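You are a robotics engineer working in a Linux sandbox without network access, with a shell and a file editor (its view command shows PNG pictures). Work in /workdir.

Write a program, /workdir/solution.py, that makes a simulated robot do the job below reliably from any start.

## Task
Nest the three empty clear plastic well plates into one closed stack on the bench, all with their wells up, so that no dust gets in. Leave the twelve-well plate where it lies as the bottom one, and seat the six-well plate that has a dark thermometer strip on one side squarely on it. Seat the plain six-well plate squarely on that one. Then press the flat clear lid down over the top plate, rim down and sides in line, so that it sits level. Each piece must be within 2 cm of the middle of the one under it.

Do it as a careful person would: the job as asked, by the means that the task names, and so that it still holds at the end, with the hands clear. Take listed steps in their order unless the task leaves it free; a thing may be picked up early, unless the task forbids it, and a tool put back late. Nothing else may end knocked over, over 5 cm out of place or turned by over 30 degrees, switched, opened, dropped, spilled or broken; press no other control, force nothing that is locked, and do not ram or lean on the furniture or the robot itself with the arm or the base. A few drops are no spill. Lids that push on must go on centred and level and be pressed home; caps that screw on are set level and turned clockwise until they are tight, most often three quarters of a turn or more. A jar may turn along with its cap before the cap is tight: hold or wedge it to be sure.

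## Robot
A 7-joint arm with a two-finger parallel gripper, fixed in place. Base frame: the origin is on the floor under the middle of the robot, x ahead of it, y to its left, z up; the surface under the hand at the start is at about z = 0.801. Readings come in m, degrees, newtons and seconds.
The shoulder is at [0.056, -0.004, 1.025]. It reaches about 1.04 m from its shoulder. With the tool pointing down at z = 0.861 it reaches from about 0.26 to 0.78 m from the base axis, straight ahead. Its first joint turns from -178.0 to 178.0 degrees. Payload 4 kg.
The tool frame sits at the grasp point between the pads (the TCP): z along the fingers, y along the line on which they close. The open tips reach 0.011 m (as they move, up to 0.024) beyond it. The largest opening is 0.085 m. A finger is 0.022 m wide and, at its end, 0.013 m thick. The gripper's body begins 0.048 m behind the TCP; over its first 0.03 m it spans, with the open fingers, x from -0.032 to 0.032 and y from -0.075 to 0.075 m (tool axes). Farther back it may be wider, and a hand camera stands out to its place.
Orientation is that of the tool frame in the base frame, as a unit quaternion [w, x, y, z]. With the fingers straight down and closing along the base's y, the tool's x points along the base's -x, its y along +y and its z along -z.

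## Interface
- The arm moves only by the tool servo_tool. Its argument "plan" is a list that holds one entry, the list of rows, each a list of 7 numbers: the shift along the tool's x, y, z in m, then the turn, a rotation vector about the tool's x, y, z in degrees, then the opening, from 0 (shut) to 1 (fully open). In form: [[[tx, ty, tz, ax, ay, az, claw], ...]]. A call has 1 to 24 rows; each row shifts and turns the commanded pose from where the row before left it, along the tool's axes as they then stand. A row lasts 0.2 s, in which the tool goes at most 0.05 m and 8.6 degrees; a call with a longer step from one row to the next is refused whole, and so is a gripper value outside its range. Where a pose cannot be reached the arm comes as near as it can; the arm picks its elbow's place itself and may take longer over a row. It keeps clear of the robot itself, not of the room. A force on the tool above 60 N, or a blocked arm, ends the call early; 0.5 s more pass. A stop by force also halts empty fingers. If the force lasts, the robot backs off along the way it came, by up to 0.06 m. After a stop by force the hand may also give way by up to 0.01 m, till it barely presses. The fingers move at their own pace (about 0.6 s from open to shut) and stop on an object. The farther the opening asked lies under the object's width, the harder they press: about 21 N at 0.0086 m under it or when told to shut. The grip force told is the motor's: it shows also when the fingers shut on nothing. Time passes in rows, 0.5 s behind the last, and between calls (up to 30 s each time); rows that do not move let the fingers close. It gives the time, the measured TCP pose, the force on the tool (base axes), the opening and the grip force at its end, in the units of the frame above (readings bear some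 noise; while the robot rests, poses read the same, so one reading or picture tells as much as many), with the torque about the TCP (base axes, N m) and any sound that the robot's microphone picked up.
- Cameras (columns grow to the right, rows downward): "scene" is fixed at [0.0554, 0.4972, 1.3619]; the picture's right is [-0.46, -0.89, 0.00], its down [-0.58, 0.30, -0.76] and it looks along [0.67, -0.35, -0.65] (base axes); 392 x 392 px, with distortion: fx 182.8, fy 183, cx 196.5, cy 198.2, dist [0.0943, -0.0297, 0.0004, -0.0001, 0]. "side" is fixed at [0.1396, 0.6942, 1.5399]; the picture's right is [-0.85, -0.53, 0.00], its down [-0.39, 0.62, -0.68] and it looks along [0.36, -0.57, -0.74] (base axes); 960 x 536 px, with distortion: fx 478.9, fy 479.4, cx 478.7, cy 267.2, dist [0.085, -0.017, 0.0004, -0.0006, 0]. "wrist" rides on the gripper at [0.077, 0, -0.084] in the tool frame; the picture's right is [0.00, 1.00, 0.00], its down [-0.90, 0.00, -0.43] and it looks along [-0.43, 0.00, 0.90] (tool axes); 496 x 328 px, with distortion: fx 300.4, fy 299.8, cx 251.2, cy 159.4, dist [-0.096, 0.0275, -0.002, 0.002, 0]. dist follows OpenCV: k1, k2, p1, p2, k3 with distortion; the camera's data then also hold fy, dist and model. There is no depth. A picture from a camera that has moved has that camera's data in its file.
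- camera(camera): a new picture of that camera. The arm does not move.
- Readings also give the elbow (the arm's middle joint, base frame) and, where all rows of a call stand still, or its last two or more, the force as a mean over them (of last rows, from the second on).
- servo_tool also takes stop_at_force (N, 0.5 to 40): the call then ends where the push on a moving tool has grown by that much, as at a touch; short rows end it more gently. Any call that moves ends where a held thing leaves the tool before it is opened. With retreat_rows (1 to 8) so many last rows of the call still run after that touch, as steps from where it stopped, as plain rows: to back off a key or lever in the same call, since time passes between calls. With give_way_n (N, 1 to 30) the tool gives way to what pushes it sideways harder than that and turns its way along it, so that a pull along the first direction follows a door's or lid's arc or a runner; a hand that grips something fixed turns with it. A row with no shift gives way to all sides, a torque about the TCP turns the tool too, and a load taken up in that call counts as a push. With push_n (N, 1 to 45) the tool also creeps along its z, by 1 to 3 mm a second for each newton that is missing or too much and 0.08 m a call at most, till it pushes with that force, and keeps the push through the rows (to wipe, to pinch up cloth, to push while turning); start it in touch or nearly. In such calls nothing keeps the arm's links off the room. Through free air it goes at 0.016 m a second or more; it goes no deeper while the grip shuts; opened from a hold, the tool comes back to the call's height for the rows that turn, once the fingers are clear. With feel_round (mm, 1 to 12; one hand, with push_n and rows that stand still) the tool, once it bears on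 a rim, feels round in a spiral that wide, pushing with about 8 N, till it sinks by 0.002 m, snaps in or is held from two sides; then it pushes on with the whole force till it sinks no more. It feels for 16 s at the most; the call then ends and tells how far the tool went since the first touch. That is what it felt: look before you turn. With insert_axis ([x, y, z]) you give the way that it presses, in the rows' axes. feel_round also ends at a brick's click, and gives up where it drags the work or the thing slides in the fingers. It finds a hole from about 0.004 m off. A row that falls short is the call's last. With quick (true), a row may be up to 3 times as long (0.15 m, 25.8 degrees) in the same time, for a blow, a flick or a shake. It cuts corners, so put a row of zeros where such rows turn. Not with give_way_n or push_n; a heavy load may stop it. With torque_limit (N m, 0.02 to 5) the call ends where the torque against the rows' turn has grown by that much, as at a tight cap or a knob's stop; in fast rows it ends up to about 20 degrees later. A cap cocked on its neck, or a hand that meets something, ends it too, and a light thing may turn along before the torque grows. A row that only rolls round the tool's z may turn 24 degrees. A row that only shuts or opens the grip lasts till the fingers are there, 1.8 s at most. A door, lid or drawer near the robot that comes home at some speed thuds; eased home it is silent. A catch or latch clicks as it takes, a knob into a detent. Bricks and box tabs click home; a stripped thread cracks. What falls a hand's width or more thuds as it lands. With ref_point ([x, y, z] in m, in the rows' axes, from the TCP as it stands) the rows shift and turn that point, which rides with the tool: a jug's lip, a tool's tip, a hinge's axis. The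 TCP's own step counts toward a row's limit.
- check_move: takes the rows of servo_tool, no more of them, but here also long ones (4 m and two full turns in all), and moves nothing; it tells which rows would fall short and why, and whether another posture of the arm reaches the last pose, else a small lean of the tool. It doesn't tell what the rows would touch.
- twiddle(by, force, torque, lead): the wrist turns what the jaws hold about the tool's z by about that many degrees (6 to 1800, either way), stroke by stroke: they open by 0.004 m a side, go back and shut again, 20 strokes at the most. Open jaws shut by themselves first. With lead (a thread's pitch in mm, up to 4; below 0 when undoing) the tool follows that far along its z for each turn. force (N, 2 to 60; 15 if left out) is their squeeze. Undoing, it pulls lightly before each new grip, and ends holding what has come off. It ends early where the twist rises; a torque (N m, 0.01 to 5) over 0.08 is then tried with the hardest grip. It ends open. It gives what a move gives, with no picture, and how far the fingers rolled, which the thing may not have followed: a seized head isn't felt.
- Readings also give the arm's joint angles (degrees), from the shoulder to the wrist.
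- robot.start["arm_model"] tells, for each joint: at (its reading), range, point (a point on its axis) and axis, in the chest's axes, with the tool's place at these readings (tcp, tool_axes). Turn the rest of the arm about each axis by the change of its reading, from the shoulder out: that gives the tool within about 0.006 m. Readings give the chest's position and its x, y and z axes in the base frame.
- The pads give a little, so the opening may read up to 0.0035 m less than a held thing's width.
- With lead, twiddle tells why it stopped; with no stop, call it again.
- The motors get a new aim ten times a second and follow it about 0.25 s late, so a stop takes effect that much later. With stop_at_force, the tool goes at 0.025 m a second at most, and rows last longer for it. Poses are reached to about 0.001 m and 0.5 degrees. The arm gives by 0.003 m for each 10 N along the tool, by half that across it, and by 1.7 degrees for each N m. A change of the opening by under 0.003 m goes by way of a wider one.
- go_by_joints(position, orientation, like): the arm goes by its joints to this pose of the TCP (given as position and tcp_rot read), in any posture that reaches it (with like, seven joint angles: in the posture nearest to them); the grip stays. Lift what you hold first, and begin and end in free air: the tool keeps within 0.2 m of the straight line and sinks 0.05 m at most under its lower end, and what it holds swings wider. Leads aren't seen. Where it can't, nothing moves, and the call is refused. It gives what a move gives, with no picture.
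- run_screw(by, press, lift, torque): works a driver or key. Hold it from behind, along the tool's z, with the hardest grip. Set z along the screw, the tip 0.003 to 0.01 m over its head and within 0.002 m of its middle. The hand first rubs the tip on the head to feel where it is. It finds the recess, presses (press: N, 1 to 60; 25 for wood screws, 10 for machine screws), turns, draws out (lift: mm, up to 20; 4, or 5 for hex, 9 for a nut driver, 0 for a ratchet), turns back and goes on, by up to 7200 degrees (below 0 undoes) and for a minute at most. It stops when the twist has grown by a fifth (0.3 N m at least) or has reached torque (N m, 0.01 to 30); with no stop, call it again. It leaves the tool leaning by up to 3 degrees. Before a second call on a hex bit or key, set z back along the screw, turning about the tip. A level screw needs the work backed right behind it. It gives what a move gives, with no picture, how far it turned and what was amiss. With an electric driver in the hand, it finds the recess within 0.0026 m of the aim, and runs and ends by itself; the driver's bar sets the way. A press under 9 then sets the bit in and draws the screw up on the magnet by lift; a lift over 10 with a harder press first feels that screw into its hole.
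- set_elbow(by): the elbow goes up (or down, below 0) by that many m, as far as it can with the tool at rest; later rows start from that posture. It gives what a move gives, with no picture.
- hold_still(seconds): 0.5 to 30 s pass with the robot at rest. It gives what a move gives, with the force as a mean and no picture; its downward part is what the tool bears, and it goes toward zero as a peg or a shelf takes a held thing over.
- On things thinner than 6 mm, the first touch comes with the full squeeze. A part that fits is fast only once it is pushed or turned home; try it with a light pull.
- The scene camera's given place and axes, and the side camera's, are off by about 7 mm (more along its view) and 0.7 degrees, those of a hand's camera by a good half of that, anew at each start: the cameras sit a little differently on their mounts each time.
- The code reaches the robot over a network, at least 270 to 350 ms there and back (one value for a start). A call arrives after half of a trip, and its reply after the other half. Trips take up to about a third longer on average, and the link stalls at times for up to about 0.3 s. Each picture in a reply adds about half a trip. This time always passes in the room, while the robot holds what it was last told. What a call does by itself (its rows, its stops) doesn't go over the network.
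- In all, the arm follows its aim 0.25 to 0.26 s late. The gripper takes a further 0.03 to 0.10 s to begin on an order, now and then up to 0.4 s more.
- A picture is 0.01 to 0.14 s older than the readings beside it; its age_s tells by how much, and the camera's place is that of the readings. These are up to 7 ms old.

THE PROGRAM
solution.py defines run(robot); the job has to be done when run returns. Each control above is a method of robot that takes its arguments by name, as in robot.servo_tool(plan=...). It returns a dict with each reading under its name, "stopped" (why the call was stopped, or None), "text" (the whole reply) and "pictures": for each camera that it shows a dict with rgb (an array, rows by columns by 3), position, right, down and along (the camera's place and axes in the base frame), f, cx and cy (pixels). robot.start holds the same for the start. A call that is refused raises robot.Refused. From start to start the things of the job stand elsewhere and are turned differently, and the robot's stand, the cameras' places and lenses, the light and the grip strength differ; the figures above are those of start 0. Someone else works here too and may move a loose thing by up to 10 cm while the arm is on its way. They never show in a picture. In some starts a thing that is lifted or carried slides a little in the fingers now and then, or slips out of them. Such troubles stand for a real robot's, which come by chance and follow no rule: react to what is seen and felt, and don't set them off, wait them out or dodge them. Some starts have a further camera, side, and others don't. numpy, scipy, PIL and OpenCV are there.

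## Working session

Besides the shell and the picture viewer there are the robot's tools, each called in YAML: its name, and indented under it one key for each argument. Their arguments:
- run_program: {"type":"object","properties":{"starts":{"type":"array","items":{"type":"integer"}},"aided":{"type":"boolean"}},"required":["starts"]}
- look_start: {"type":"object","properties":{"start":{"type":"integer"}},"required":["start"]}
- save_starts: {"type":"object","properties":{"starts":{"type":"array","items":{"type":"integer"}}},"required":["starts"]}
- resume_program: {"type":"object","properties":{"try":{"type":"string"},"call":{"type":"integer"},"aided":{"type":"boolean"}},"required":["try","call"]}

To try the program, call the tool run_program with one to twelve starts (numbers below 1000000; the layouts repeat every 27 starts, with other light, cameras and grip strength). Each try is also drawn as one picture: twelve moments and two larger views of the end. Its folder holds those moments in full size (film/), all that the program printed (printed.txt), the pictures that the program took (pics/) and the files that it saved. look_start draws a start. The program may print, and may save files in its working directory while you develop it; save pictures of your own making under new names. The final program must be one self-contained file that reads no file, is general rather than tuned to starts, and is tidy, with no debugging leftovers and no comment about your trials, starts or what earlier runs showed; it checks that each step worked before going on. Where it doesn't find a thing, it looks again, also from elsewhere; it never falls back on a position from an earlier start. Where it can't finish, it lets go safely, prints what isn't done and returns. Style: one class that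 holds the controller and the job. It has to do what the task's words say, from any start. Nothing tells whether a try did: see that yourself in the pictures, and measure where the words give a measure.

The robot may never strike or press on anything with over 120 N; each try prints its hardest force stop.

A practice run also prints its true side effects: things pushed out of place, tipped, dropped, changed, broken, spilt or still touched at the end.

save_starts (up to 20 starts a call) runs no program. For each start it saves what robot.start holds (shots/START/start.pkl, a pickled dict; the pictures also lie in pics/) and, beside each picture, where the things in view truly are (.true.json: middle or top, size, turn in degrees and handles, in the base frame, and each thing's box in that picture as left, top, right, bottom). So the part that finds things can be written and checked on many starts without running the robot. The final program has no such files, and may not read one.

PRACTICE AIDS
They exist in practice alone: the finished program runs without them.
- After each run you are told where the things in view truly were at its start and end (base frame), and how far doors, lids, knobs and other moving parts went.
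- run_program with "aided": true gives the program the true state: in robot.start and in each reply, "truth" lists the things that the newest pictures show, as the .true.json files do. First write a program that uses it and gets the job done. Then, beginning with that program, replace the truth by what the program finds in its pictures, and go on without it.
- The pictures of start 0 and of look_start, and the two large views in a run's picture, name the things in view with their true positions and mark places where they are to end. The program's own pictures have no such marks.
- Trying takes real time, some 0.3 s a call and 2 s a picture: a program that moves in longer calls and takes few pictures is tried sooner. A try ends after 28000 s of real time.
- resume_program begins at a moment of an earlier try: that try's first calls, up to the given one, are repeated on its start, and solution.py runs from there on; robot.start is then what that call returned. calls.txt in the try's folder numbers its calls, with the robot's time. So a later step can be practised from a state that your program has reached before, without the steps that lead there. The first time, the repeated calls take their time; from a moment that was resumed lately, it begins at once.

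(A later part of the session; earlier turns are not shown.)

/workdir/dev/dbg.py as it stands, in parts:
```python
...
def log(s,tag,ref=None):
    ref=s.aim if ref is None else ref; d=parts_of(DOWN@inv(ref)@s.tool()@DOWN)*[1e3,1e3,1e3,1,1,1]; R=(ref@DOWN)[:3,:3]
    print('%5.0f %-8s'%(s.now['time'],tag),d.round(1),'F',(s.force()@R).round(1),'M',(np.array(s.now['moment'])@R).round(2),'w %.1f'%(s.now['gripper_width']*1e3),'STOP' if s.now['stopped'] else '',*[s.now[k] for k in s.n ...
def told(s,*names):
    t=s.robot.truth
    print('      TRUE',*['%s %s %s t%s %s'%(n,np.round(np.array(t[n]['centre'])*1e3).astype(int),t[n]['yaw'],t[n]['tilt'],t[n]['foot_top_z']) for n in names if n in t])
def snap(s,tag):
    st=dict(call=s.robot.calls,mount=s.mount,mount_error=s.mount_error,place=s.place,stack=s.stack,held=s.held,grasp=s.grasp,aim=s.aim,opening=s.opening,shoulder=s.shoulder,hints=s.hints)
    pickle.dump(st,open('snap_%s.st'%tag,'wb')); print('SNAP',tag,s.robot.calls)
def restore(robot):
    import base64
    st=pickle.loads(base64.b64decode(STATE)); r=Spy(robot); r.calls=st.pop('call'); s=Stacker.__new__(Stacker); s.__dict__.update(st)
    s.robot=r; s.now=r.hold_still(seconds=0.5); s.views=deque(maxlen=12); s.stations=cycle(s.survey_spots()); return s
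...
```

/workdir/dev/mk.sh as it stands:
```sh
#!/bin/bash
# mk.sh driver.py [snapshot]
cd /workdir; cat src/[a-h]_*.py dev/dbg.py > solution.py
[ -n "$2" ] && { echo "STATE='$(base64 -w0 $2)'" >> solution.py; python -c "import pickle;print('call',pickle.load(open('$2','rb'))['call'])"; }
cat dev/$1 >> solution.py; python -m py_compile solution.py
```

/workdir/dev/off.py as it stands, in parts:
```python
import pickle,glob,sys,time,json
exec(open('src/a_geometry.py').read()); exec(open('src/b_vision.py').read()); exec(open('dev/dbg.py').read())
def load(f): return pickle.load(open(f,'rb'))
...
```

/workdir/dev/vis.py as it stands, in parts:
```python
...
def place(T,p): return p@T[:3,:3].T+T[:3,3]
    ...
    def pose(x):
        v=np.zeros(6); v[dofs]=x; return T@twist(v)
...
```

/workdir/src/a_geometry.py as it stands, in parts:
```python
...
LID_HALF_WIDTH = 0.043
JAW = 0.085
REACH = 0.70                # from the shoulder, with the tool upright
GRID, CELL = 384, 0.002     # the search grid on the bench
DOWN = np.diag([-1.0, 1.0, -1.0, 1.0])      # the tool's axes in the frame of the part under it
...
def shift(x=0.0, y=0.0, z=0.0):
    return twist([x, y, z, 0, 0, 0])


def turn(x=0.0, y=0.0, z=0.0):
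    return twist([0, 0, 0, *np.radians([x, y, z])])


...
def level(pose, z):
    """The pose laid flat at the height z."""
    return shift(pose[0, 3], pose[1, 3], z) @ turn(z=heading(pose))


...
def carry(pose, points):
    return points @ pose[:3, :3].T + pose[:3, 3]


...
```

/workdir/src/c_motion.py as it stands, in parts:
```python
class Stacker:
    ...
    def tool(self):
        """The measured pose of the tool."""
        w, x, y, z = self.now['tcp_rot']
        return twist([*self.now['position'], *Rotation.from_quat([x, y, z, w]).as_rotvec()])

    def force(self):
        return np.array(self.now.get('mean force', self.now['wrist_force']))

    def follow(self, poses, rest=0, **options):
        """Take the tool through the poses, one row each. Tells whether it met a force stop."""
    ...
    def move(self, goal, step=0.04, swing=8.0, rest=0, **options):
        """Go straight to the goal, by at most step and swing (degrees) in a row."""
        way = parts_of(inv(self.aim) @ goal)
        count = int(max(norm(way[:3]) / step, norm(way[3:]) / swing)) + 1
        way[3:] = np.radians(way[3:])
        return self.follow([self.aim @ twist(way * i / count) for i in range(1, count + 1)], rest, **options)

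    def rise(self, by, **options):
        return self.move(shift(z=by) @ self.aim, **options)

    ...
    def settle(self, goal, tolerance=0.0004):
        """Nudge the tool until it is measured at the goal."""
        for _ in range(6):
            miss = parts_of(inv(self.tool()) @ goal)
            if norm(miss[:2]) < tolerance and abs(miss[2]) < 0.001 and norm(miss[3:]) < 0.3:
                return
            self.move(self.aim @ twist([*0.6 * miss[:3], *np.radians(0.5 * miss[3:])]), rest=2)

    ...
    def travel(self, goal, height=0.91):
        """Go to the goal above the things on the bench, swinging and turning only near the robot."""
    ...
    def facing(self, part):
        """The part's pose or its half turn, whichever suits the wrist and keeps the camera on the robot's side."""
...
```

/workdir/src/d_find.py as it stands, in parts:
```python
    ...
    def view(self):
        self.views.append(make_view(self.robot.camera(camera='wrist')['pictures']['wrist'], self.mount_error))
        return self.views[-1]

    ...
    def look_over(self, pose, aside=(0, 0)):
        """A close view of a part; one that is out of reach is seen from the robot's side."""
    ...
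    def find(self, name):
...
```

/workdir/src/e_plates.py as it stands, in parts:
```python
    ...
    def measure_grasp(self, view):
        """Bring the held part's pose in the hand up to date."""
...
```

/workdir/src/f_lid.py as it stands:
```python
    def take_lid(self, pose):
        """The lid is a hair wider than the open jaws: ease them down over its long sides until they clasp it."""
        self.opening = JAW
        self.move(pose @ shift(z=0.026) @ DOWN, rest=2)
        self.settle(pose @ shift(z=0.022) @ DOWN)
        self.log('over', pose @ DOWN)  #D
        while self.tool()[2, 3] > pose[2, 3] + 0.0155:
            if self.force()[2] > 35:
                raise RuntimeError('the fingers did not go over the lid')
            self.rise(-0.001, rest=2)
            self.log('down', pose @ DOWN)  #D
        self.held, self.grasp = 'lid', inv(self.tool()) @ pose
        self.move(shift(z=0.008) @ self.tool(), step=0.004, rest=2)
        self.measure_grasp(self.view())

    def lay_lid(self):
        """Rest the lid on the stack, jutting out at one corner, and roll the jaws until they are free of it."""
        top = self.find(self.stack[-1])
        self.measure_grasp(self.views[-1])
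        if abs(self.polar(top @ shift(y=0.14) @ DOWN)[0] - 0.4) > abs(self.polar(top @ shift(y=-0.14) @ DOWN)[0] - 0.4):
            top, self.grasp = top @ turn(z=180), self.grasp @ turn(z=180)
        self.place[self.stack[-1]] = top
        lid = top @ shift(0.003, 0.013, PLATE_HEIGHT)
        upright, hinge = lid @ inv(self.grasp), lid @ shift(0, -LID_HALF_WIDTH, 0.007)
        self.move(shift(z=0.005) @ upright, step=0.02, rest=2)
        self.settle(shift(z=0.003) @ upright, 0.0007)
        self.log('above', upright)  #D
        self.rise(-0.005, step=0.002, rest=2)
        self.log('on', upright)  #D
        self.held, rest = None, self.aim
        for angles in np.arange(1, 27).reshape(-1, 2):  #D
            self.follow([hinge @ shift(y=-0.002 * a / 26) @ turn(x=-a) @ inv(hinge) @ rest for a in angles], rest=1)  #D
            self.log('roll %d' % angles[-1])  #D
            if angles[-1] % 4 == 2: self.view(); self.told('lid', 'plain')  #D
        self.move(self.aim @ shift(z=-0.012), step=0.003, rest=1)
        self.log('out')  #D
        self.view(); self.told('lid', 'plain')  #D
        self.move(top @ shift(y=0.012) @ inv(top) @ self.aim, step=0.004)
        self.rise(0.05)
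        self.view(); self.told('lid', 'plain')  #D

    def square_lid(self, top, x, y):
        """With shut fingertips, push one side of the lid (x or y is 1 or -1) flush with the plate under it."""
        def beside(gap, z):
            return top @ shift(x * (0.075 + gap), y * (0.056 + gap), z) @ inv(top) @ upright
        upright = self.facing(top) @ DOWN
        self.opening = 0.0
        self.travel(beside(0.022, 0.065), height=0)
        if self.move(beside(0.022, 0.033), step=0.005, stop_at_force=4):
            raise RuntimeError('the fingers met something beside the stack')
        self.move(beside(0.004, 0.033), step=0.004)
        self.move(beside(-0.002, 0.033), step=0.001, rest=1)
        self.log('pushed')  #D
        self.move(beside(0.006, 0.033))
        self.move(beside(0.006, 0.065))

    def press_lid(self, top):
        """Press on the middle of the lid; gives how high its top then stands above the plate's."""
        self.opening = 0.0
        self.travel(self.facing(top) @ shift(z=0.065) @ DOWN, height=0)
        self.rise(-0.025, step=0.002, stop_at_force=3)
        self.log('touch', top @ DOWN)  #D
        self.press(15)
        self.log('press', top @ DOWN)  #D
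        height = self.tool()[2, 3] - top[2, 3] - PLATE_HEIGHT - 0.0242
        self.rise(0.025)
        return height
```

```bash
cd /workdir; python - <<'E'
p='src/f_lid.py'; s=open(p).read()
a=s.index('    def take_lid'); b=s.index('    def lay_lid')
s=s[:a]+'''    def take_lid(self, pose):
        """The lid is a hair wider than the open jaws: lay one finger against it and ease the other over its edge."""
        def tipped(angle, aside, z=0.0):
            tip = pose @ shift(0, aside - JAW / 2, 0.003 + z) @ turn(x=angle)
            return tip @ shift(0, JAW / 2, OPEN_TIPS) @ DOWN

        self.opening = JAW
        self.move(tipped(4.5, -0.003, 0.012), rest=2)
        self.settle(tipped(4.5, -0.003, 0.010), 0.001)
        start = self.aim @ inv(tipped(4.5, -0.003, 0.010))
        if self.move(start @ tipped(4.5, -0.003), step=0.003, stop_at_force=4):
            raise RuntimeError('the finger did not go down beside the lid')
        self.log('beside', pose @ DOWN)  #D
        self.follow([start @ tipped(4.5, aside) for aside in np.linspace(-0.003, 0.002, 6)]
                    + [start @ tipped(4.5 - 2.5 * t, 0.002 + 0.001 * t) for t in np.linspace(0, 1, 6)], rest=1)
        self.log('snug', pose @ DOWN)  #D
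        for _ in range(16):
            tips = carry(self.tool(), np.array([[0, -JAW / 2, OPEN_TIPS], [0, JAW / 2, OPEN_TIPS]]))[:, 2] - pose[2, 3]
            print('      tips', tips * 1e3)  #D
            if tips.max() < 0.003 or self.force()[2] > 40:
                break
            self.move(self.aim @ turn(x=np.clip(350 * (tips[0] - tips[1]), -0.8, 0.8)) @ shift(z=0.0012), rest=2)
            self.log('down', pose @ DOWN)  #D
        self.held, self.grasp = 'lid', inv(self.tool()) @ level(self.tool() @ DOWN, pose[2, 3])
        self.move(shift(z=0.015) @ self.tool(), step=0.004, rest=2)
        self.log('up', pose @ DOWN)  #D
        self.measure_grasp(self.view())

'''+s[b:]
open(p,'w').write(s)
p='src/a_geometry.py'; s=open(p).read()
s=s.replace("JAW = 0.085\n","JAW = 0.085\nOPEN_TIPS, SHUT_TIPS = 0.0116, 0.0245      # how far the fingertips reach beyond the tool's frame\n")
open(p,'w').write(s)
E
cat > dev/g3.py <<'E'
def run(robot):
    s=restore(robot)
    s.take_lid(s.find('lid')); s.told('lid'); s.snap('lidheld'); s.lay_lid(); s.snap('laid'); top=s.place['plain']
    for d in ((0,1),(1,0)):
        s.square_lid(top,*d); s.view(); s.told('lid','plain')
    print(s.press_lid(top)); s.opening=JAW; s.look_over(top); s.told('lid','plain')
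E
dev/mk.sh g3.py runs/021_start2/snap_lid.st
```

```text
call 101
```

resume_program:
  try: "runs/021_start2"
  call: 101
  aided: true

```text
start 2: the program crashed; ended at 233 s after 27 calls; force stops 0; side effects: none; picture: runs/022_start2/film.png
truly, at the start (base frame, m): six-well plate with thermometer strip middle [0.483, 0.509, 0.81], turned -61.0 degrees; twelve-well plate middle [0.494, 0.078, 0.81], turned -171.0 degrees; six-well plate middle [0.666, 0.139, 0.81], turned 46.0 degrees; well plate lid middle [0.687, -0.174, 0.805], turned -109.0 degrees; apply button middle [0.542, 0.346, 0.834], slid to -0.0 (shut 0.0, open 0.004); feed button middle [0.569, 0.319, 0.834], slid to -0.0 (shut 0.0, open 0.004); print head lever middle [0.5, 0.631, 0.994], turned to -0.0 degrees (shut 0.0, open 85.0); reset button middle [0.595, 0.293, 0.834], slid to -0.0 (shut 0.0, open 0.004); printer cover middle [0.644, 0.521, 1.012], turned to -0.0 degrees (shut 0.0, open 165.0); labeller power switch middle [0.621, 0.267, 0.839], turned to 60.0 degrees (shut 0.0, open 60.0); ribbon take-up knob middle [0.573, 0.661, 1.053], turned to 0.0 degrees (shut 0.0, open 360.0); ribbon supply knob middle [0.64, 0.597, 1.054], turned to 0.0 degrees (shut 0.0, open 360.0); print head middle [0.561, 0.678, 0.961], slid to -0.0 (shut 0.0, open 0.01)
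truly, at the end (base frame, m): six-well plate with thermometer strip middle [0.496, 0.085, 0.828], turned 9.0 degrees; twelve-well plate middle [0.497, 0.085, 0.81], turned -171.0 degrees; six-well plate middle [0.496, 0.085, 0.846], turned -171.0 degrees; well plate lid middle [0.682, -0.171, 0.805], turned -108.0 degrees; read button middle [0.908, -0.084, 0.814], slid to -0.0 (shut 0.0, open 0.004); reagent reservoir middle [1.029, -0.152, 0.815], turned -49.0 degrees; shaker power switch middle [1.03, 0.065, 0.861], turned to -0.0 degrees (shut 0.0, open 60.0); lab beaker middle [0.976, 0.149, 0.847], turned -45.0 degrees; wash bottle middle [1.138, -0.098, 0.905], turned 155.0 degrees
truly, parts that move: apply button slides from 0 (shut) to 4 (open) mm: -0 at the start, -0 to -0 on the way, -0 at the end; feed button slides from 0 (shut) to 4 (open) mm: -0 at the start, -0 to -0 on the way, -0 at the end; print head lever turns from 0 (shut) to 85 (open) degrees: -0 at the start, -0 to -0 on the way, -0 at the end; reset button slides from 0 (shut) to 4 (open) mm: -0 at the start, -0 to -0 on the way, -0 at the end; printer cover turns from 0 (shut) to 165 (open) degrees: -0 at the start, -0 to -0 on the way, -0 at the end; labeller power switch turns from 0 (shut) to 60 (open) degrees: 60 at the start, 60 to 60 on the way, 60 at the end; ribbon take-up knob turns from 0 (shut) to 360 (open) degrees: 0 at the start, 0 to 0 on the way, 0 at the end; ribbon supply knob turns from 0 (shut) to 360 (open) degrees: 0 at the start, 0 to 0 on the way, 0 at the end
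0 down     [-0.2 -3.8 17.5  9.4 -0.1  0.1] F [-0.3 -4.8 17.9] M [-0.85  0.02  0.01] w 86.4 
      tips [-0.88 12.99]
  222 down     [-0.1 -5.  17.3  9.8 -0.1  0.1] F [-0.6 -5.4 20.5] M [-0.96  0.04 -0.02] w 86.4 
      tips [-1.37 13.11]
  223 down     [-0.1 -5.4 17.8 10.5  0.1  0. ] F [-1.  -6.  21.4] M [-1.02 -0.   -0.01] w 86.4 
      tips [-1.36 14.15]
  224 down     [-0.2 -6.  18.3 11.2  0.1  0. ] F [-0.4 -6.3 22.3] M [-1.04 -0.05  0.01] w 86.1 
  227 up       [-1.2 -5.  30.2 12.   0.5  0.3] F [-0.2 -0.1 -0.1] M [0.03 0.01 0.03] w 85.2 
   grasp 0.47 [  1.75  -0.95 -29.65 -11.84   0.34  -0.  ]
      TRUE lid [ 683 -173  805] -108.0 t0 [0.8, 0.81]
SNAP lidheld 127
SHORT [  0.15   0.29   0.03  -7.61 -11.55 117.43] time: 232.7
position: [0.6883, -0.1769, 0.895]
tcp_rot: [-0.062, -0.582, 0.807, 0.079]
wrist_force: [-0.5, -0.2, 0.2]
moment: [-0.02, -0.02, 0.02]
gripper_width: 0.0852
gripper_force: 0.1
joint angles: [-15.7, 77.1, -67.8, 1.1, 67.3, 114.0, -93.9]
elbow: [0.452, -0.1193, 1.1257]
out of reach, approached as far as the arm can: row 2 (row 2: joint 4 at its end (1 is at the shoulder); short by 0.01 m and 0.0 degrees)
joints allow a turn about the tool's z of: [80.0, -270.0]
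chest position: [0.0001, 0.0001, 1.0247]
chest axes: [[1.0, -0.0001, 0.0], [0.0001, 1.0, 0.0], [0.0, 0.0, 1.0]]
Traceback (most recent call last):
  File "solution.py", line 885, in run
    s.take_lid(s.find('lid')); s.told('lid'); s.snap('lidheld'); s.lay_lid(); s.snap('laid'); top=s.place['plain']
                                                                 ~~~~~~~~~^^
  File "solution.py", line 792, in lay_lid
    top = self.find(self.stack[-1])
  File "solution.py", line 651, in find
    pose = self.inspect(name, guess)
  File "solution.py", line 611, in inspect
    view = self.look_over(guess, (-0.03 * misses, 0))
  File "solution.py", line 603, in look_over
    self.travel(self.from_polar(min(radius, REACH), bearing, z, roll, 0, 0, 0))
    ~~~~~~~~~~~^^^^^^^^^^^^^^^^^^^^^^^^^^^^^^^^^^^^^^^^^^^^^^^^^^^^^^^^^^^^^^^^
  File "solution.py", line 519, in travel
    self.follow(poses, rest=2)
    ~~~~~~~~~~~^^^^^^^^^^^^^^^
  File "solution.py", line 454, in follow
    raise RuntimeError('the arm fell short of a pose')
RuntimeError: the arm fell short of a pose
```

```bash
cd /workdir; python - <<'E'
p='src/f_lid.py'; s=open(p).read()
s=s.replace("350 * (tips[0] - tips[1])","350 * (tips[1] - tips[0])")
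s=s.replace('''            tip = pose @ shift(0, aside - JAW / 2, 0.003 + z) @ turn(x=angle)
            return tip @ shift(0, JAW / 2, OPEN_TIPS) @ DOWN

''','''            tip = pose @ shift(0, side * (aside - JAW / 2), 0.003 + z) @ turn(x=side * angle)
            return tip @ shift(0, side * JAW / 2, OPEN_TIPS) @ DOWN

        side = np.sign((pose[:2, 3] - self.shoulder) @ pose[:2, 1])
''')
open(p,'w').write(s)
E
dev/mk.sh g3.py runs/021_start2/snap_lid.st
```

```text
call 101
```

resume_program:
  try: "runs/021_start2"
  call: 101
  aided: true

```text
start 2: the program ran to its end; ended at 301 s after 78 calls; force stops 0; side effects: none; picture: runs/023_start2/film.png
truly, at the start (base frame, m): six-well plate with thermometer strip middle [0.483, 0.509, 0.81], turned -61.0 degrees; twelve-well plate middle [0.494, 0.078, 0.81], turned -171.0 degrees; six-well plate middle [0.666, 0.139, 0.81], turned 46.0 degrees; well plate lid middle [0.687, -0.174, 0.805], turned -109.0 degrees; apply button middle [0.542, 0.346, 0.834], slid to -0.0 (shut 0.0, open 0.004); feed button middle [0.569, 0.319, 0.834], slid to -0.0 (shut 0.0, open 0.004); print head lever middle [0.5, 0.631, 0.994], turned to -0.0 degrees (shut 0.0, open 85.0); reset button middle [0.595, 0.293, 0.834], slid to -0.0 (shut 0.0, open 0.004); printer cover middle [0.644, 0.521, 1.012], turned to -0.0 degrees (shut 0.0, open 165.0); labeller power switch middle [0.621, 0.267, 0.839], turned to 60.0 degrees (shut 0.0, open 60.0); ribbon take-up knob middle [0.573, 0.661, 1.053], turned to 0.0 degrees (shut 0.0, open 360.0); ribbon supply knob middle [0.64, 0.597, 1.054], turned to 0.0 degrees (shut 0.0, open 360.0); print head middle [0.561, 0.678, 0.961], slid to -0.0 (shut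 0.0, open 0.01)
truly, at the end (base frame, m): six-well plate with thermometer strip middle [0.497, 0.091, 0.828], turned 9.0 degrees; twelve-well plate middle [0.497, 0.091, 0.81], turned -171.0 degrees; six-well plate middle [0.497, 0.091, 0.846], turned -171.0 degrees; well plate lid middle [0.498, 0.081, 0.857], turned 9.0 degrees; labeller power switch middle [0.621, 0.267, 0.839], turned to 60.0 degrees (shut 0.0, open 60.0); reset button middle [0.595, 0.293, 0.834], slid to -0.0 (shut 0.0, open 0.004); feed button middle [0.569, 0.319, 0.834], slid to -0.0 (shut 0.0, open 0.004); apply button middle [0.542, 0.346, 0.834], slid to -0.0 (shut 0.0, open 0.004)
truly, parts that move: apply button slides from 0 (shut) to 4 (open) mm: -0 at the start, -0 to -0 on the way, -0 at the end; feed button slides from 0 (shut) to 4 (open) mm: -0 at the start, -0 to -0 on the way, -0 at the end; print head lever turns from 0 (shut) to 85 (open) degrees: -0 at the start, -0 to -0 on the way, -0 at the end; reset button slides from 0 (shut) to 4 (open) mm: -0 at the start, -0 to -0 on the way, -0 at the end; printer cover turns from 0 (shut) to 165 (open) degrees: -0 at the start, -0 to -0 on the way, -0 at the end; labeller power switch turns from 0 (shut) to 60 (open) degrees: 60 at the start, 60 to 60 on the way, 60 at the end; ribbon take-up knob turns from 0 (shut) to 360 (open) degrees: 0 at the start, 0 to 0 on the way, 0 at the end; ribbon supply knob turns from 0 (shut) to 360 (open) degrees: 0 at the start, 0 to 0 on the way, 0 at the end
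 72 860] 8.0 t7 [0.847, 0.874] plain [497  86 846] -171.0 t0 [0.836, 0.857]
  249 roll 8   [-0.3  1.1  4.8  0.8 -0.1  0. ] F [-0.5 -0.6 12.2] M [ 0.2  -0.04  0.03] w 85.9 
  250 roll 10  [-0.6  1.1  5.4  0.9 -0.2  0.1] F [ 1.8 -0.5 12.7] M [0.32 0.03 0.03] w 86.1 
      TRUE lid [495  72 861] 8.0 t7 [0.847, 0.874] plain [497  86 846] -171.0 t0 [0.836, 0.857]
  252 roll 12  [-0.8  0.9  4.5  0.7 -0.2 -0.1] F [ 0.8 -1.3 11.7] M [ 0.05 -0.04  0.14] w 86.1 
  254 roll 14  [-0.9  0.6  3.8  0.3 -0.4  0. ] F [ 2.2 -2.1  9.8] M [-0.08  0.01  0.04] w 86.1 
      TRUE lid [496  72 860] 8.0 t7 [0.847, 0.874] plain [497  86 846] -171.0 t0 [0.836, 0.857]
  256 roll 16  [-0.9  0.4  2.8  0.1 -0.4 -0.1] F [-0.2 -1.1  8.8] M [-0.09 -0.01  0.01] w 86.0 
  257 roll 18  [ 1.9  1.3 -1.5 -0.  -0.4 -0. ] F [-0.4  0.5 -0.1] M [-0.02  0.02  0.04] w 85.2 
      TRUE lid [494  71 861] 8.0 t5 [0.85, 0.872] plain [497  86 846] -171.0 t0 [0.836, 0.857]
  259 roll 20  [ 0.4  1.5 -0.7  0.3 -0.6 -0.1] F [ 0.  -0.5 -0.4] M [-0.03 -0.04 -0.  ] w 85.2 
  260 roll 22  [ 0.5  1.5 -0.7  0.  -0.4 -0.4] F [-0.1  0.5  0.5] M [-0.01  0.01 -0.03] w 85.2 
      TRUE lid [494  70 860] 7.0 t7 [0.847, 0.874] plain [497  86 846] -171.0 t0 [0.836, 0.857]
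  262 roll 24  [ 1.   1.6 -1.1  0.  -0.6 -0.2] F [-0.1 -0.  -0.1] M [0.05 0.02 0.03] w 85.2 
  264 roll 26  [ 0.8  0.8 -0.6  0.1 -0.5 -0.2] F [0.  0.8 0.2] M [-0.02  0.02 -0.  ] w 85.2 
      TRUE lid [494  70 860] 6.0 t7 [0.847, 0.874] plain [497  86 846] -171.0 t0 [0.836, 0.857]
  266 out      [ 1.1  1.9 -1.1  0.1 -0.5 -0.2] F [-0.3 -0.4 -0.2] M [-0.01 -0.03  0.03] w 85.2 
      TRUE lid [494  70 860] 6.0 t7 [0.847, 0.874] plain [497  86 846] -171.0 t0 [0.836, 0.857]
      TRUE lid [493  67 860] 6.0 t8 [0.846, 0.874] plain [497  86 846] -171.0 t0 [0.836, 0.857]
SNAP laid 159
  278 pushed   [ 0.3  0.7 -1.7  0.2 -0.7 -0.1] F [-1.2 -0.1  0.7] M [-0.01 -0.01  0.  ] w 0.1 
      TRUE lid [487  82 861] 10.0 t7 [0.847, 0.874] plain [496  91 846] -171.0 t0 [0.836, 0.857]
  289 pushed   [ 0.7  0.3 -1.8  0.2 -0.7 -0.1] F [-0.1  0.4  0.7] M [0.   0.   0.01] w 0.1 
      TRUE lid [498  81 857] 9.0 t6 [0.848, 0.867] plain [496  91 846] -171.0 t0 [0.836, 0.857]
  296 touch    [ 0.6  0.7 50.9  0.2 -0.7 -0.2] F [ 0.7 -0.5  1.4] M [ 0.03  0.01 -0.03] w 0.1 STOP
  298 press    [ 0.1  0.6 49.9  0.2 -0.4 -0.2] F [ 3.6  0.4 12.9] M [-0.04 -0.07  0.01] w 0.1 
0.0053999996709872405
      TRUE lid [498  81 857] 9.0 t6 [0.848, 0.867] plain [497  91 846] -171.0 t0 [0.836, 0.857]
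```

```bash
cd /workdir; cut -c1-150 runs/023_start2/printed.txt | head -90
```

```text
   inspect lid [('0.81', array([ 686.1, -174.9,  800. ,   71.6])), ('0.05', array([ 867.4, -196.1,  800. ,  126. ]))]
  201 beside   [ 0.3  3.4 17.2 -4.3  0.1 -0.2] F [ 0.3 -0.1 -0.4] M [ 0.02 -0.   -0.01] w 85.3 
  205 snug     [-0.8 -3.1 16.9 -2.3  0.1 -0.3] F [-1.  -0.4  2.3] M [-0.11  0.03  0.05] w 85.3 
      tips [7.03 3.59]
  206 down     [-0.8 -4.  17.2 -1.5  0.2 -0.2] F [-0.3  0.1  3.9] M [-0.15 -0.01  0.01] w 85.8 
      tips [6.73 4.48]
  208 down     [-0.7 -4.2 17.4 -1.1  0.2 -0.2] F [-0.2  1.3  5.5] M [-0.2 -0.  -0. ] w 85.8 
      tips [6.62 4.98]
  209 down     [-0.7 -4.3 17.4 -0.7  0.4 -0.3] F [-0.5  2.   7. ] M [-0.25 -0.01 -0.  ] w 85.8 
      tips [6.33 5.27]
  210 down     [-0.6 -4.7 17.1 -0.6 -0.  -0.3] F [-0.2  2.4  8. ] M [-0.28  0.   -0.02] w 85.8 
      tips [5.93 5.08]
  212 down     [-0.5 -5.2 16.8 -0.5  0.1 -0.4] F [-0.4  1.7  9.3] M [-0.38  0.01  0.02] w 86.2 
      tips [5.58 4.82]
  213 down     [-0.8 -5.8 17.  -0.2  0.1 -0. ] F [-0.2  0.9 10.9] M [-0.48  0.03 -0.07] w 86.2 
      tips [5.54 5.26]
  215 down     [-0.8 -5.9 16.8 -0.3  0.1  0.1] F [-0.5  2.2 12.8] M [-0.47  0.02 -0.05] w 86.2 
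      tips [5.46 4.94]
  216 down     [-0.8 -5.8 16.8 -0.3  0.1  0.1] F [-0.3  1.8 12.3] M [-0.49 -0.01 -0.  ] w 86.2 
      tips [5.46 4.94]
  217 down     [-0.9 -6.1 16.8 -0.1 -0.1  0.1] F [-0.5  3.3 15.8] M [-0.6   0.07 -0.02] w 86.4 
      tips [5.25 5.15]
  219 down     [-0.9 -6.3 16.8 -0.1 -0.1  0.1] F [-0.4  2.8 15.3] M [-0.59  0.04 -0.03] w 86.4 
      tips [5.25 5.15]
  220 down     [-1.  -6.3 16.4 -0.3 -0.1  0.1] F [-0.2  4.7 17.7] M [-0.68  0.04 -0.02] w 86.4 
      tips [5.04 4.56]
  222 down     [-0.9 -6.5 16.3 -0.5 -0.1  0.2] F [-0.6  4.4 18.9] M [-0.63  0.05 -0.01] w 86.4 
      tips [5.06 4.34]
  223 down     [-0.8 -6.8 16.3 -0.3  0.1  0.1] F [-0.9  5.  20.3] M [-0.73  0.   -0.04] w 86.4 
      tips [4.96 4.44]
  224 down     [-0.6 -7.3 15.1  1.3  0.2  0.2] F [-0.9  0.8 19.9] M [ 0.16 -0.02  0.07] w 85.9 
      tips [2.55 4.45]
  226 down     [-0.4 -7.  13.2  0.5  0.1 -0.2] F [-0.1  0.7 20.2] M [0.04 0.01 0.1 ] w 85.9 
      tips [1.24 1.96]
  228 up       [-1.3 -6.6 25.3  0.9  0.6 -0.2] F [ 0.2 -0.3 -0.1] M [-0.03 -0.03 -0.03] w 85.9 
   grasp 0.71 [  0.73  -0.17 -12.93  -0.95   0.02   0.4 ]
      TRUE lid [ 692 -178  818] -108.0 t0 [0.812, 0.823]
SNAP lidheld 128
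   inspect plain [('0.55', array([495.5,  84.6, 836. ,   9.2]))]
   grasp 0.62 [  0.76  -0.26 -12.93  -0.27   0.01   0.55]
  240 above    [-0.  -0.   3.1 -0.   0.1  0.1] F [-0.1  0.1 -0.1] M [-0.02  0.06  0.02] w 85.9 
  242 on       [-0.7  0.2 -0.  -0.   0.3  0.1] F [1.4 0.1 6.2] M [-0.    0.06 -0.02] w 85.9 
  244 roll 2   [-0.1  1.2  2.2  0.4 -0.1  0.2] F [1.1 0.7 7.5] M [-0.04  0.06  0.01] w 85.9 
      TRUE lid [495  71 861] 9.0 t2 [0.853, 0.869] plain [496  85 846] -171.0 t0 [0.836, 0.857]
  246 roll 4   [-0.   1.   3.3  0.5 -0.1  0.2] F [-0.4  1.9  8.9] M [-0.02  0.07 -0.03] w 85.9 
  247 roll 6   [-0.3  0.9  4.1  0.2  0.  -0. ] F [ 0.9 -1.  11.9] M [-0.02  0.05 -0.02] w 85.9 
      TRUE lid [495  72 860] 8.0 t7 [0.847, 0.874] plain [497  86 846] -171.0 t0 [0.836, 0.857]
  249 roll 8   [-0.3  1.1  4.8  0.8 -0.1  0. ] F [-0.5 -0.6 12.2] M [ 0.2  -0.04  0.03] w 85.9 
  250 roll 10  [-0.6  1.1  5.4  0.9 -0.2  0.1] F [ 1.8 -0.5 12.7] M [0.32 0.03 0.03] w 86.1 
      TRUE lid [495  72 861] 8.0 t7 [0.847, 0.874] plain [497  86 846] -171.0 t0 [0.836, 0.857]
  252 roll 12  [-0.8  0.9  4.5  0.7 -0.2 -0.1] F [ 0.8 -1.3 11.7] M [ 0.05 -0.04  0.14] w 86.1 
  254 roll 14  [-0.9  0.6  3.8  0.3 -0.4  0. ] F [ 2.2 -2.1  9.8] M [-0.08  0.01  0.04] w 86.1 
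      TRUE lid [496  72 860] 8.0 t7 [0.847, 0.874] plain [497  86 846] -171.0 t0 [0.836, 0.857]
  256 roll 16  [-0.9  0.4  2.8  0.1 -0.4 -0.1] F [-0.2 -1.1  8.8] M [-0.09 -0.01  0.01] w 86.0 
  257 roll 18  [ 1.9  1.3 -1.5 -0.  -0.4 -0. ] F [-0.4  0.5 -0.1] M [-0.02  0.02  0.04] w 85.2 
      TRUE lid [494  71 861] 8.0 t5 [0.85, 0.872] plain [497  86 846] -171.0 t0 [0.836, 0.857]
  259 roll 20  [ 0.4  1.5 -0.7  0.3 -0.6 -0.1] F [ 0.  -0.5 -0.4] M [-0.03 -0.04 -0.  ] w 85.2 
  260 roll 22  [ 0.5  1.5 -0.7  0.  -0.4 -0.4] F [-0.1  0.5  0.5] M [-0.01  0.01 -0.03] w 85.2 
      TRUE lid [494  70 860] 7.0 t7 [0.847, 0.874] plain [497  86 846] -171.0 t0 [0.836, 0.857]
  262 roll 24  [ 1.   1.6 -1.1  0.  -0.6 -0.2] F [-0.1 -0.  -0.1] M [0.05 0.02 0.03] w 85.2 
  264 roll 26  [ 0.8  0.8 -0.6  0.1 -0.5 -0.2] F [0.  0.8 0.2] M [-0.02  0.02 -0.  ] w 85.2 
      TRUE lid [494  70 860] 6.0 t7 [0.847, 0.874] plain [497  86 846] -171.0 t0 [0.836, 0.857]
  266 out      [ 1.1  1.9 -1.1  0.1 -0.5 -0.2] F [-0.3 -0.4 -0.2] M [-0.01 -0.03  0.03] w 85.2 
      TRUE lid [494  70 860] 6.0 t7 [0.847, 0.874] plain [497  86 846] -171.0 t0 [0.836, 0.857]
      TRUE lid [493  67 860] 6.0 t8 [0.846, 0.874] plain [497  86 846] -171.0 t0 [0.836, 0.857]
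SNAP laid 159
  278 pushed   [ 0.3  0.7 -1.7  0.2 -0.7 -0.1] F [-1.2 -0.1  0.7] M [-0.01 -0.01  0.  ] w 0.1 
      TRUE lid [487  82 861] 10.0 t7 [0.847, 0.874] plain [496  91 846] -171.0 t0 [0.836, 0.857]
  289 pushed   [ 0.7  0.3 -1.8  0.2 -0.7 -0.1] F [-0.1  0.4  0.7] M [0.   0.   0.01] w 0.1 
      TRUE lid [498  81 857] 9.0 t6 [0.848, 0.867] plain [496  91 846] -171.0 t0 [0.836, 0.857]
  296 touch    [ 0.6  0.7 50.9  0.2 -0.7 -0.2] F [ 0.7 -0.5  1.4] M [ 0.03  0.01 -0.03] w 0.1 STOP
  298 press    [ 0.1  0.6 49.9  0.2 -0.4 -0.2] F [ 3.6  0.4 12.9] M [-0.04 -0.07  0.01] w 0.1 
0.0053999996709872405
      TRUE lid [498  81 857] 9.0 t6 [0.848, 0.867] plain [497  91 846] -171.0 t0 [0.836, 0.857]
```

```bash
cd /workdir; python - <<'E'
p='src/f_lid.py'; s=open(p).read()
a=s.index('    def square_lid'); b=s.index('    def press_lid')
s=s[:a]+'''    def square_lid(self, top, side):
        """Push one side of the lid (0 to 3, counted from the plate's x) flush, with the flank of the shut fingers."""
        face = top @ turn(z=90 * side) @ shift((0.064, LID_HALF_WIDTH)[side % 2] + 0.011, 0, SHUT_TIPS)
        upright = inv(face) @ self.facing(face) @ DOWN
        self.opening = 0.0
        self.travel(face @ shift(0.024, 0, 0.045) @ upright, height=0)
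        if self.move(face @ shift(0.024, 0, 0.001) @ upright, step=0.005, stop_at_force=4):
            raise RuntimeError('the fingers met something beside the stack')
        self.move(face @ shift(-0.002, 0, 0.010) @ upright, step=0.002, rest=1)     # rising, lest it pin the lid
        self.log('pushed')  #D
        self.move(face @ shift(0.006, 0, 0.012) @ upright)
        self.rise(0.03)

'''+s[b:]
s=s.replace("self.move(self.aim @ shift(z=-0.012), step=0.003, rest=1)","self.move(self.aim @ shift(z=-0.02), step=0.003, rest=1)")
open(p,'w').write(s)
E
cat > dev/g4.py <<'E'
def run(robot):
    s=restore(robot); top=s.place['plain']; s.view(); s.told('lid','plain'); s.travel(s.facing(top)@shift(z=.085)@DOWN); s.view()
    for d in (1,0):
        s.square_lid(top,d); s.view(); s.told('lid','plain')
    print(s.press_lid(top)); s.opening=JAW; s.look_over(top); s.told('lid','plain')
E
dev/mk.sh g4.py runs/023_start2/snap_laid.st
```

```text
call 159
```

resume_program:
  try: "runs/023_start2"
  call: 159
  aided: true

```text
start 2: the program ran to its end; ended at 307 s after 22 calls; force stops 0; side effects: none; picture: runs/024_start2/film.png
truly, at the start (base frame, m): six-well plate with thermometer strip middle [0.483, 0.509, 0.81], turned -61.0 degrees; twelve-well plate middle [0.494, 0.078, 0.81], turned -171.0 degrees; six-well plate middle [0.666, 0.139, 0.81], turned 46.0 degrees; well plate lid middle [0.687, -0.174, 0.805], turned -109.0 degrees; apply button middle [0.542, 0.346, 0.834], slid to -0.0 (shut 0.0, open 0.004); feed button middle [0.569, 0.319, 0.834], slid to -0.0 (shut 0.0, open 0.004); print head lever middle [0.5, 0.631, 0.994], turned to -0.0 degrees (shut 0.0, open 85.0); reset button middle [0.595, 0.293, 0.834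], slid to -0.0 (shut 0.0, open 0.004); printer cover middle [0.644, 0.521, 1.012], turned to -0.0 degrees (shut 0.0, open 165.0); labeller power switch middle [0.621, 0.267, 0.839], turned to 60.0 degrees (shut 0.0, open 60.0); ribbon take-up knob middle [0.573, 0.661, 1.053], turned to 0.0 degrees (shut 0.0, open 360.0); ribbon supply knob middle [0.64, 0.597, 1.054], turned to 0.0 degrees (shut 0.0, open 360.0); print head middle [0.561, 0.678, 0.961], slid to -0.0 (shut 0.0, open 0.01)
truly, at the end (base frame, m): six-well plate with thermometer strip middle [0.498, 0.087, 0.828], turned 9.0 degrees; twelve-well plate middle [0.498, 0.087, 0.81], turned -171.0 degrees; six-well plate middle [0.498, 0.087, 0.846], turned -171.0 degrees; well plate lid middle [0.691, -0.177, 0.805], turned -108.0 degrees; labeller power switch middle [0.621, 0.267, 0.839], turned to 60.0 degrees (shut 0.0, open 60.0); reset button middle [0.595, 0.293, 0.834], slid to -0.0 (shut 0.0, open 0.004); feed button middle [0.569, 0.319, 0.834], slid to -0.0 (shut 0.0, open 0.004); apply button middle [0.542, 0.346, 0.834], slid to -0.0 (shut 0.0, open 0.004)
truly, parts that move: apply button slides from 0 (shut) to 4 (open) mm: -0 at the start, -0 to -0 on the way, -0 at the end; feed button slides from 0 (shut) to 4 (open) mm: -0 at the start, -0 to -0 on the way, -0 at the end; print head lever turns from 0 (shut) to 85 (open) degrees: -0 at the start, -0 to -0 on the way, -0 at the end; reset button slides from 0 (shut) to 4 (open) mm: -0 at the start, -0 to -0 on the way, -0 at the end; printer cover turns from 0 (shut) to 165 (open) degrees: -0 at the start, -0 to -0 on the way, -0 at the end; labeller power switch turns from 0 (shut) to 60 (open) degrees: 60 at the start, 60 to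 60 on the way, 60 at the end; ribbon take-up knob turns from 0 (shut) to 360 (open) degrees: 0 at the start, 0 to 0 on the way, 0 at the end; ribbon supply knob turns from 0 (shut) to 360 (open) degrees: 0 at the start, 0 to 0 on the way, 0 at the end
      TRUE lid [ 691 -177  805] -108.0 t0 [0.8, 0.81] plain [497  85 846] -171.0 t0 [0.836, 0.857]
  283 pushed   [-0.   0.6 -2.8  0.5  0.3  0.1] F [-0.5  0.6  0.4] M [ 0.03  0.04 -0.01] w 0.0 
      TRUE lid [ 691 -177  805] -108.0 t0 [0.8, 0.81] plain [497  87 846] -171.0 t0 [0.836, 0.857]
  295 pushed   [-0.2 -0.2 -3.4  0.3 -0.5 -0.2] F [-0.  -0.9 -0.7] M [-0.   -0.01  0.01] w 0.0 
      TRUE lid [ 691 -177  805] -108.0 t0 [0.8, 0.81] plain [497  87 846] -171.0 t0 [0.836, 0.857]
  302 touch    [ 0.1  0.1 44.7  0.3 -0.5 -0.2] F [-0.7 -0.4  0.7] M [0.   0.02 0.02] w 0.0 STOP
  304 press    [-0.1  0.1 44.5  0.2 -0.2 -0.2] F [ 3.8  0.6 13.4] M [-0.08 -0.01 -0.02] w 0.0 
-3.2901283086861355e-10
      TRUE lid [ 691 -177  805] -108.0 t0 [0.8, 0.81] plain [498  87 846] -171.0 t0 [0.836, 0.857]
```

```bash
cd /workdir; python - <<'E'
p='src/f_lid.py'; s=open(p).read()
a=s.index('        for angles in np.arange(1, 27)'); b=s.index("        self.move(self.aim @ shift(z=-0.02)")
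s=s[:a]+'''        self.follow([hinge @ shift(y=-0.002 * angle / 25) @ turn(x=-angle) @ inv(hinge) @ rest for angle in range(2, 26)])
        self.log('rolled')  #D
'''+s[b:]
s=s.replace("            print('      tips', tips * 1e3)  #D\n","").replace("            self.log('down', pose @ DOWN)  #D\n","        self.log('down%d' % _, pose @ DOWN)  #D\n")
s=s.replace("        self.view(); self.told('lid', 'plain')  #D\n        self.move(top @","        self.move(top @")
open(p,'w').write(s)
E
cat > dev/g3.py <<'E'
def run(robot):
    s=restore(robot)
    s.take_lid(s.find('lid')); s.told('lid'); s.lay_lid(); top=s.place['plain']; s.travel(s.facing(top)@shift(z=.085)@DOWN); s.view()
    for d in (1,0):
        s.square_lid(top,d); s.view(); s.told('lid','plain')
    print(s.press_lid(top)); s.opening=JAW; s.look_over(top); s.told('lid','plain')
E
dev/mk.sh g3.py runs/021_start2/snap_lid.st
```

```text
call 101
```

resume_program:
  try: "runs/021_start2"
  call: 101
  aided: true

```text
start 2: the program ran to its end; ended at 290 s after 59 calls; force stops 0; side effects: none; picture: runs/025_start2/film.png
truly, at the start (base frame, m): six-well plate with thermometer strip middle [0.483, 0.509, 0.81], turned -61.0 degrees; twelve-well plate middle [0.494, 0.078, 0.81], turned -171.0 degrees; six-well plate middle [0.666, 0.139, 0.81], turned 46.0 degrees; well plate lid middle [0.687, -0.174, 0.805], turned -109.0 degrees; apply button middle [0.542, 0.346, 0.834], slid to -0.0 (shut 0.0, open 0.004); feed button middle [0.569, 0.319, 0.834], slid to -0.0 (shut 0.0, open 0.004); print head lever middle [0.5, 0.631, 0.994], turned to -0.0 degrees (shut 0.0, open 85.0); reset button middle [0.595, 0.293, 0.834], slid to -0.0 (shut 0.0, open 0.004); printer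 cover middle [0.644, 0.521, 1.012], turned to -0.0 degrees (shut 0.0, open 165.0); labeller power switch middle [0.621, 0.267, 0.839], turned to 60.0 degrees (shut 0.0, open 60.0); ribbon take-up knob middle [0.573, 0.661, 1.053], turned to 0.0 degrees (shut 0.0, open 360.0); ribbon supply knob middle [0.64, 0.597, 1.054], turned to 0.0 degrees (shut 0.0, open 360.0); print head middle [0.561, 0.678, 0.961], slid to -0.0 (shut 0.0, open 0.01)
truly, at the end (base frame, m): six-well plate with thermometer strip middle [0.497, 0.087, 0.828], turned 9.0 degrees; twelve-well plate middle [0.497, 0.087, 0.81], turned -171.0 degrees; six-well plate middle [0.497, 0.087, 0.846], turned -171.0 degrees; well plate lid middle [0.497, 0.087, 0.854], turned 9.0 degrees; labeller power switch middle [0.621, 0.267, 0.839], turned to 60.0 degrees (shut 0.0, open 60.0); reset button middle [0.595, 0.293, 0.834], slid to -0.0 (shut 0.0, open 0.004); feed button middle [0.569, 0.319, 0.834], slid to -0.0 (shut 0.0, open 0.004); apply button middle [0.542, 0.346, 0.834], slid to -0.0 (shut 0.0, open 0.004)
truly, parts that move: apply button slides from 0 (shut) to 4 (open) mm: -0 at the start, -0 to -0 on the way, -0 at the end; feed button slides from 0 (shut) to 4 (open) mm: -0 at the start, -0 to -0 on the way, -0 at the end; print head lever turns from 0 (shut) to 85 (open) degrees: -0 at the start, -0 to -0 on the way, -0 at the end; reset button slides from 0 (shut) to 4 (open) mm: -0 at the start, -0 to -0 on the way, -0 at the end; printer cover turns from 0 (shut) to 165 (open) degrees: -0 at the start, -0 to -0 on the way, -0 at the end; labeller power switch turns from 0 (shut) to 60 (open) degrees: 60 at the start, 60 to 60 on the way, 60 at the end; ribbon take-up knob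 turns from 0 (shut) to 360 (open) degrees: 0 at the start, 0 to 0 on the way, 0 at the end; ribbon supply knob turns from 0 (shut) to 360 (open) degrees: 0 at the start, 0 to 0 on the way, 0 at the end
   inspect lid [('0.81', array([ 686.1, -174.9,  800. ,   71.6])), ('0.05', array([ 867.4, -196.1,  800. ,  126. ]))]
  199 beside   [ 0.5  3.9 18.1 -4.5  0.1 -0.2] F [-0.4  0.2  0.1] M [ 0.   -0.01  0.  ] w 85.3 
  203 snug     [-0.2 -3.  17.1 -2.   0.3 -0.3] F [-0.2 -1.4  2. ] M [-0.08 -0.01 -0.01] w 85.3 
  222 down14   [ 0.3 -5.6 13.2  0.6  0.1 -0. ] F [-0.9  1.4 17.2] M [ 0.01 -0.02  0.01] w 86.4 
  225 up       [-0.5 -4.  25.9  1.3  0.2 -0.2] F [ 0.   0.1 -0.1] M [0.02 0.02 0.02] w 86.4 
   grasp 0.75 [  0.68  -0.17 -13.16  -0.87   0.13   0.18]
      TRUE lid [ 690 -176  817] -108.0 t1 [0.812, 0.823]
   inspect plain [('0.54', array([495.4,  84.8, 836. ,   9.1]))]
   grasp 0.66 [  0.72  -0.28 -13.15  -0.12   0.08   0.32]
  241 above    [ 0.  -0.2  2.6 -0.1  0.1  0.2] F [ 0.1  0.2 -0.2] M [ 0.01  0.04 -0.02] w 86.4 
  243 on       [-0.6 -0.1  0.2  0.1 -0.2  0.1] F [0.7 0.9 5.5] M [0.02 0.1  0.01] w 86.4 
  248 rolled   [ 1.9  0.3 -2.6  0.1 -0.5 -0.3] F [-0.8  0.5 -0.1] M [-0.02  0.01 -0.02] w 85.1 
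  251 out      [ 1.4  0.9 -1.8  0.2 -0.5 -0.3] F [-0.8  0.2  0.1] M [ 0.01  0.02 -0.01] w 85.1 
      TRUE lid [494  70 860] 7.0 t7 [0.847, 0.874] plain [497  86 846] -171.0 t0 [0.836, 0.857]
  266 pushed   [ 0.3  0.8 -2.   0.4  0.   0.1] F [-0.3 -0.1 -0.9] M [-0.02  0.01 -0.01] w 0.0 
      TRUE lid [490  86 857] 9.0 t4 [0.848, 0.866] plain [497  87 846] -171.0 t0 [0.836, 0.857]
  278 pushed   [ 1.4 -0.7 -2.5  0.3 -0.7 -0.1] F [ 0.4  1.2 -0.4] M [-0.01 -0.03 -0.02] w 0.0 
      TRUE lid [496  87 854] 9.0 t0 [0.849, 0.859] plain [497  87 846] -171.0 t0 [0.836, 0.857]
  286 touch    [-0.3 -0.5 46.9  0.3 -0.7 -0.1] F [-0.1 -0.1  0. ] M [ 0.03 -0.   -0.04] w 0.0 STOP
  287 press    [-0.6 -0.6 46.4  0.4 -0.4 -0.2] F [ 3.8  0.3 14. ] M [ 0.01 -0.04 -0.03] w 0.0 
0.0018999996282480364
      TRUE lid [497  87 854] 9.0 t0 [0.849, 0.859] plain [497  87 846] -171.0 t0 [0.836, 0.857]
```

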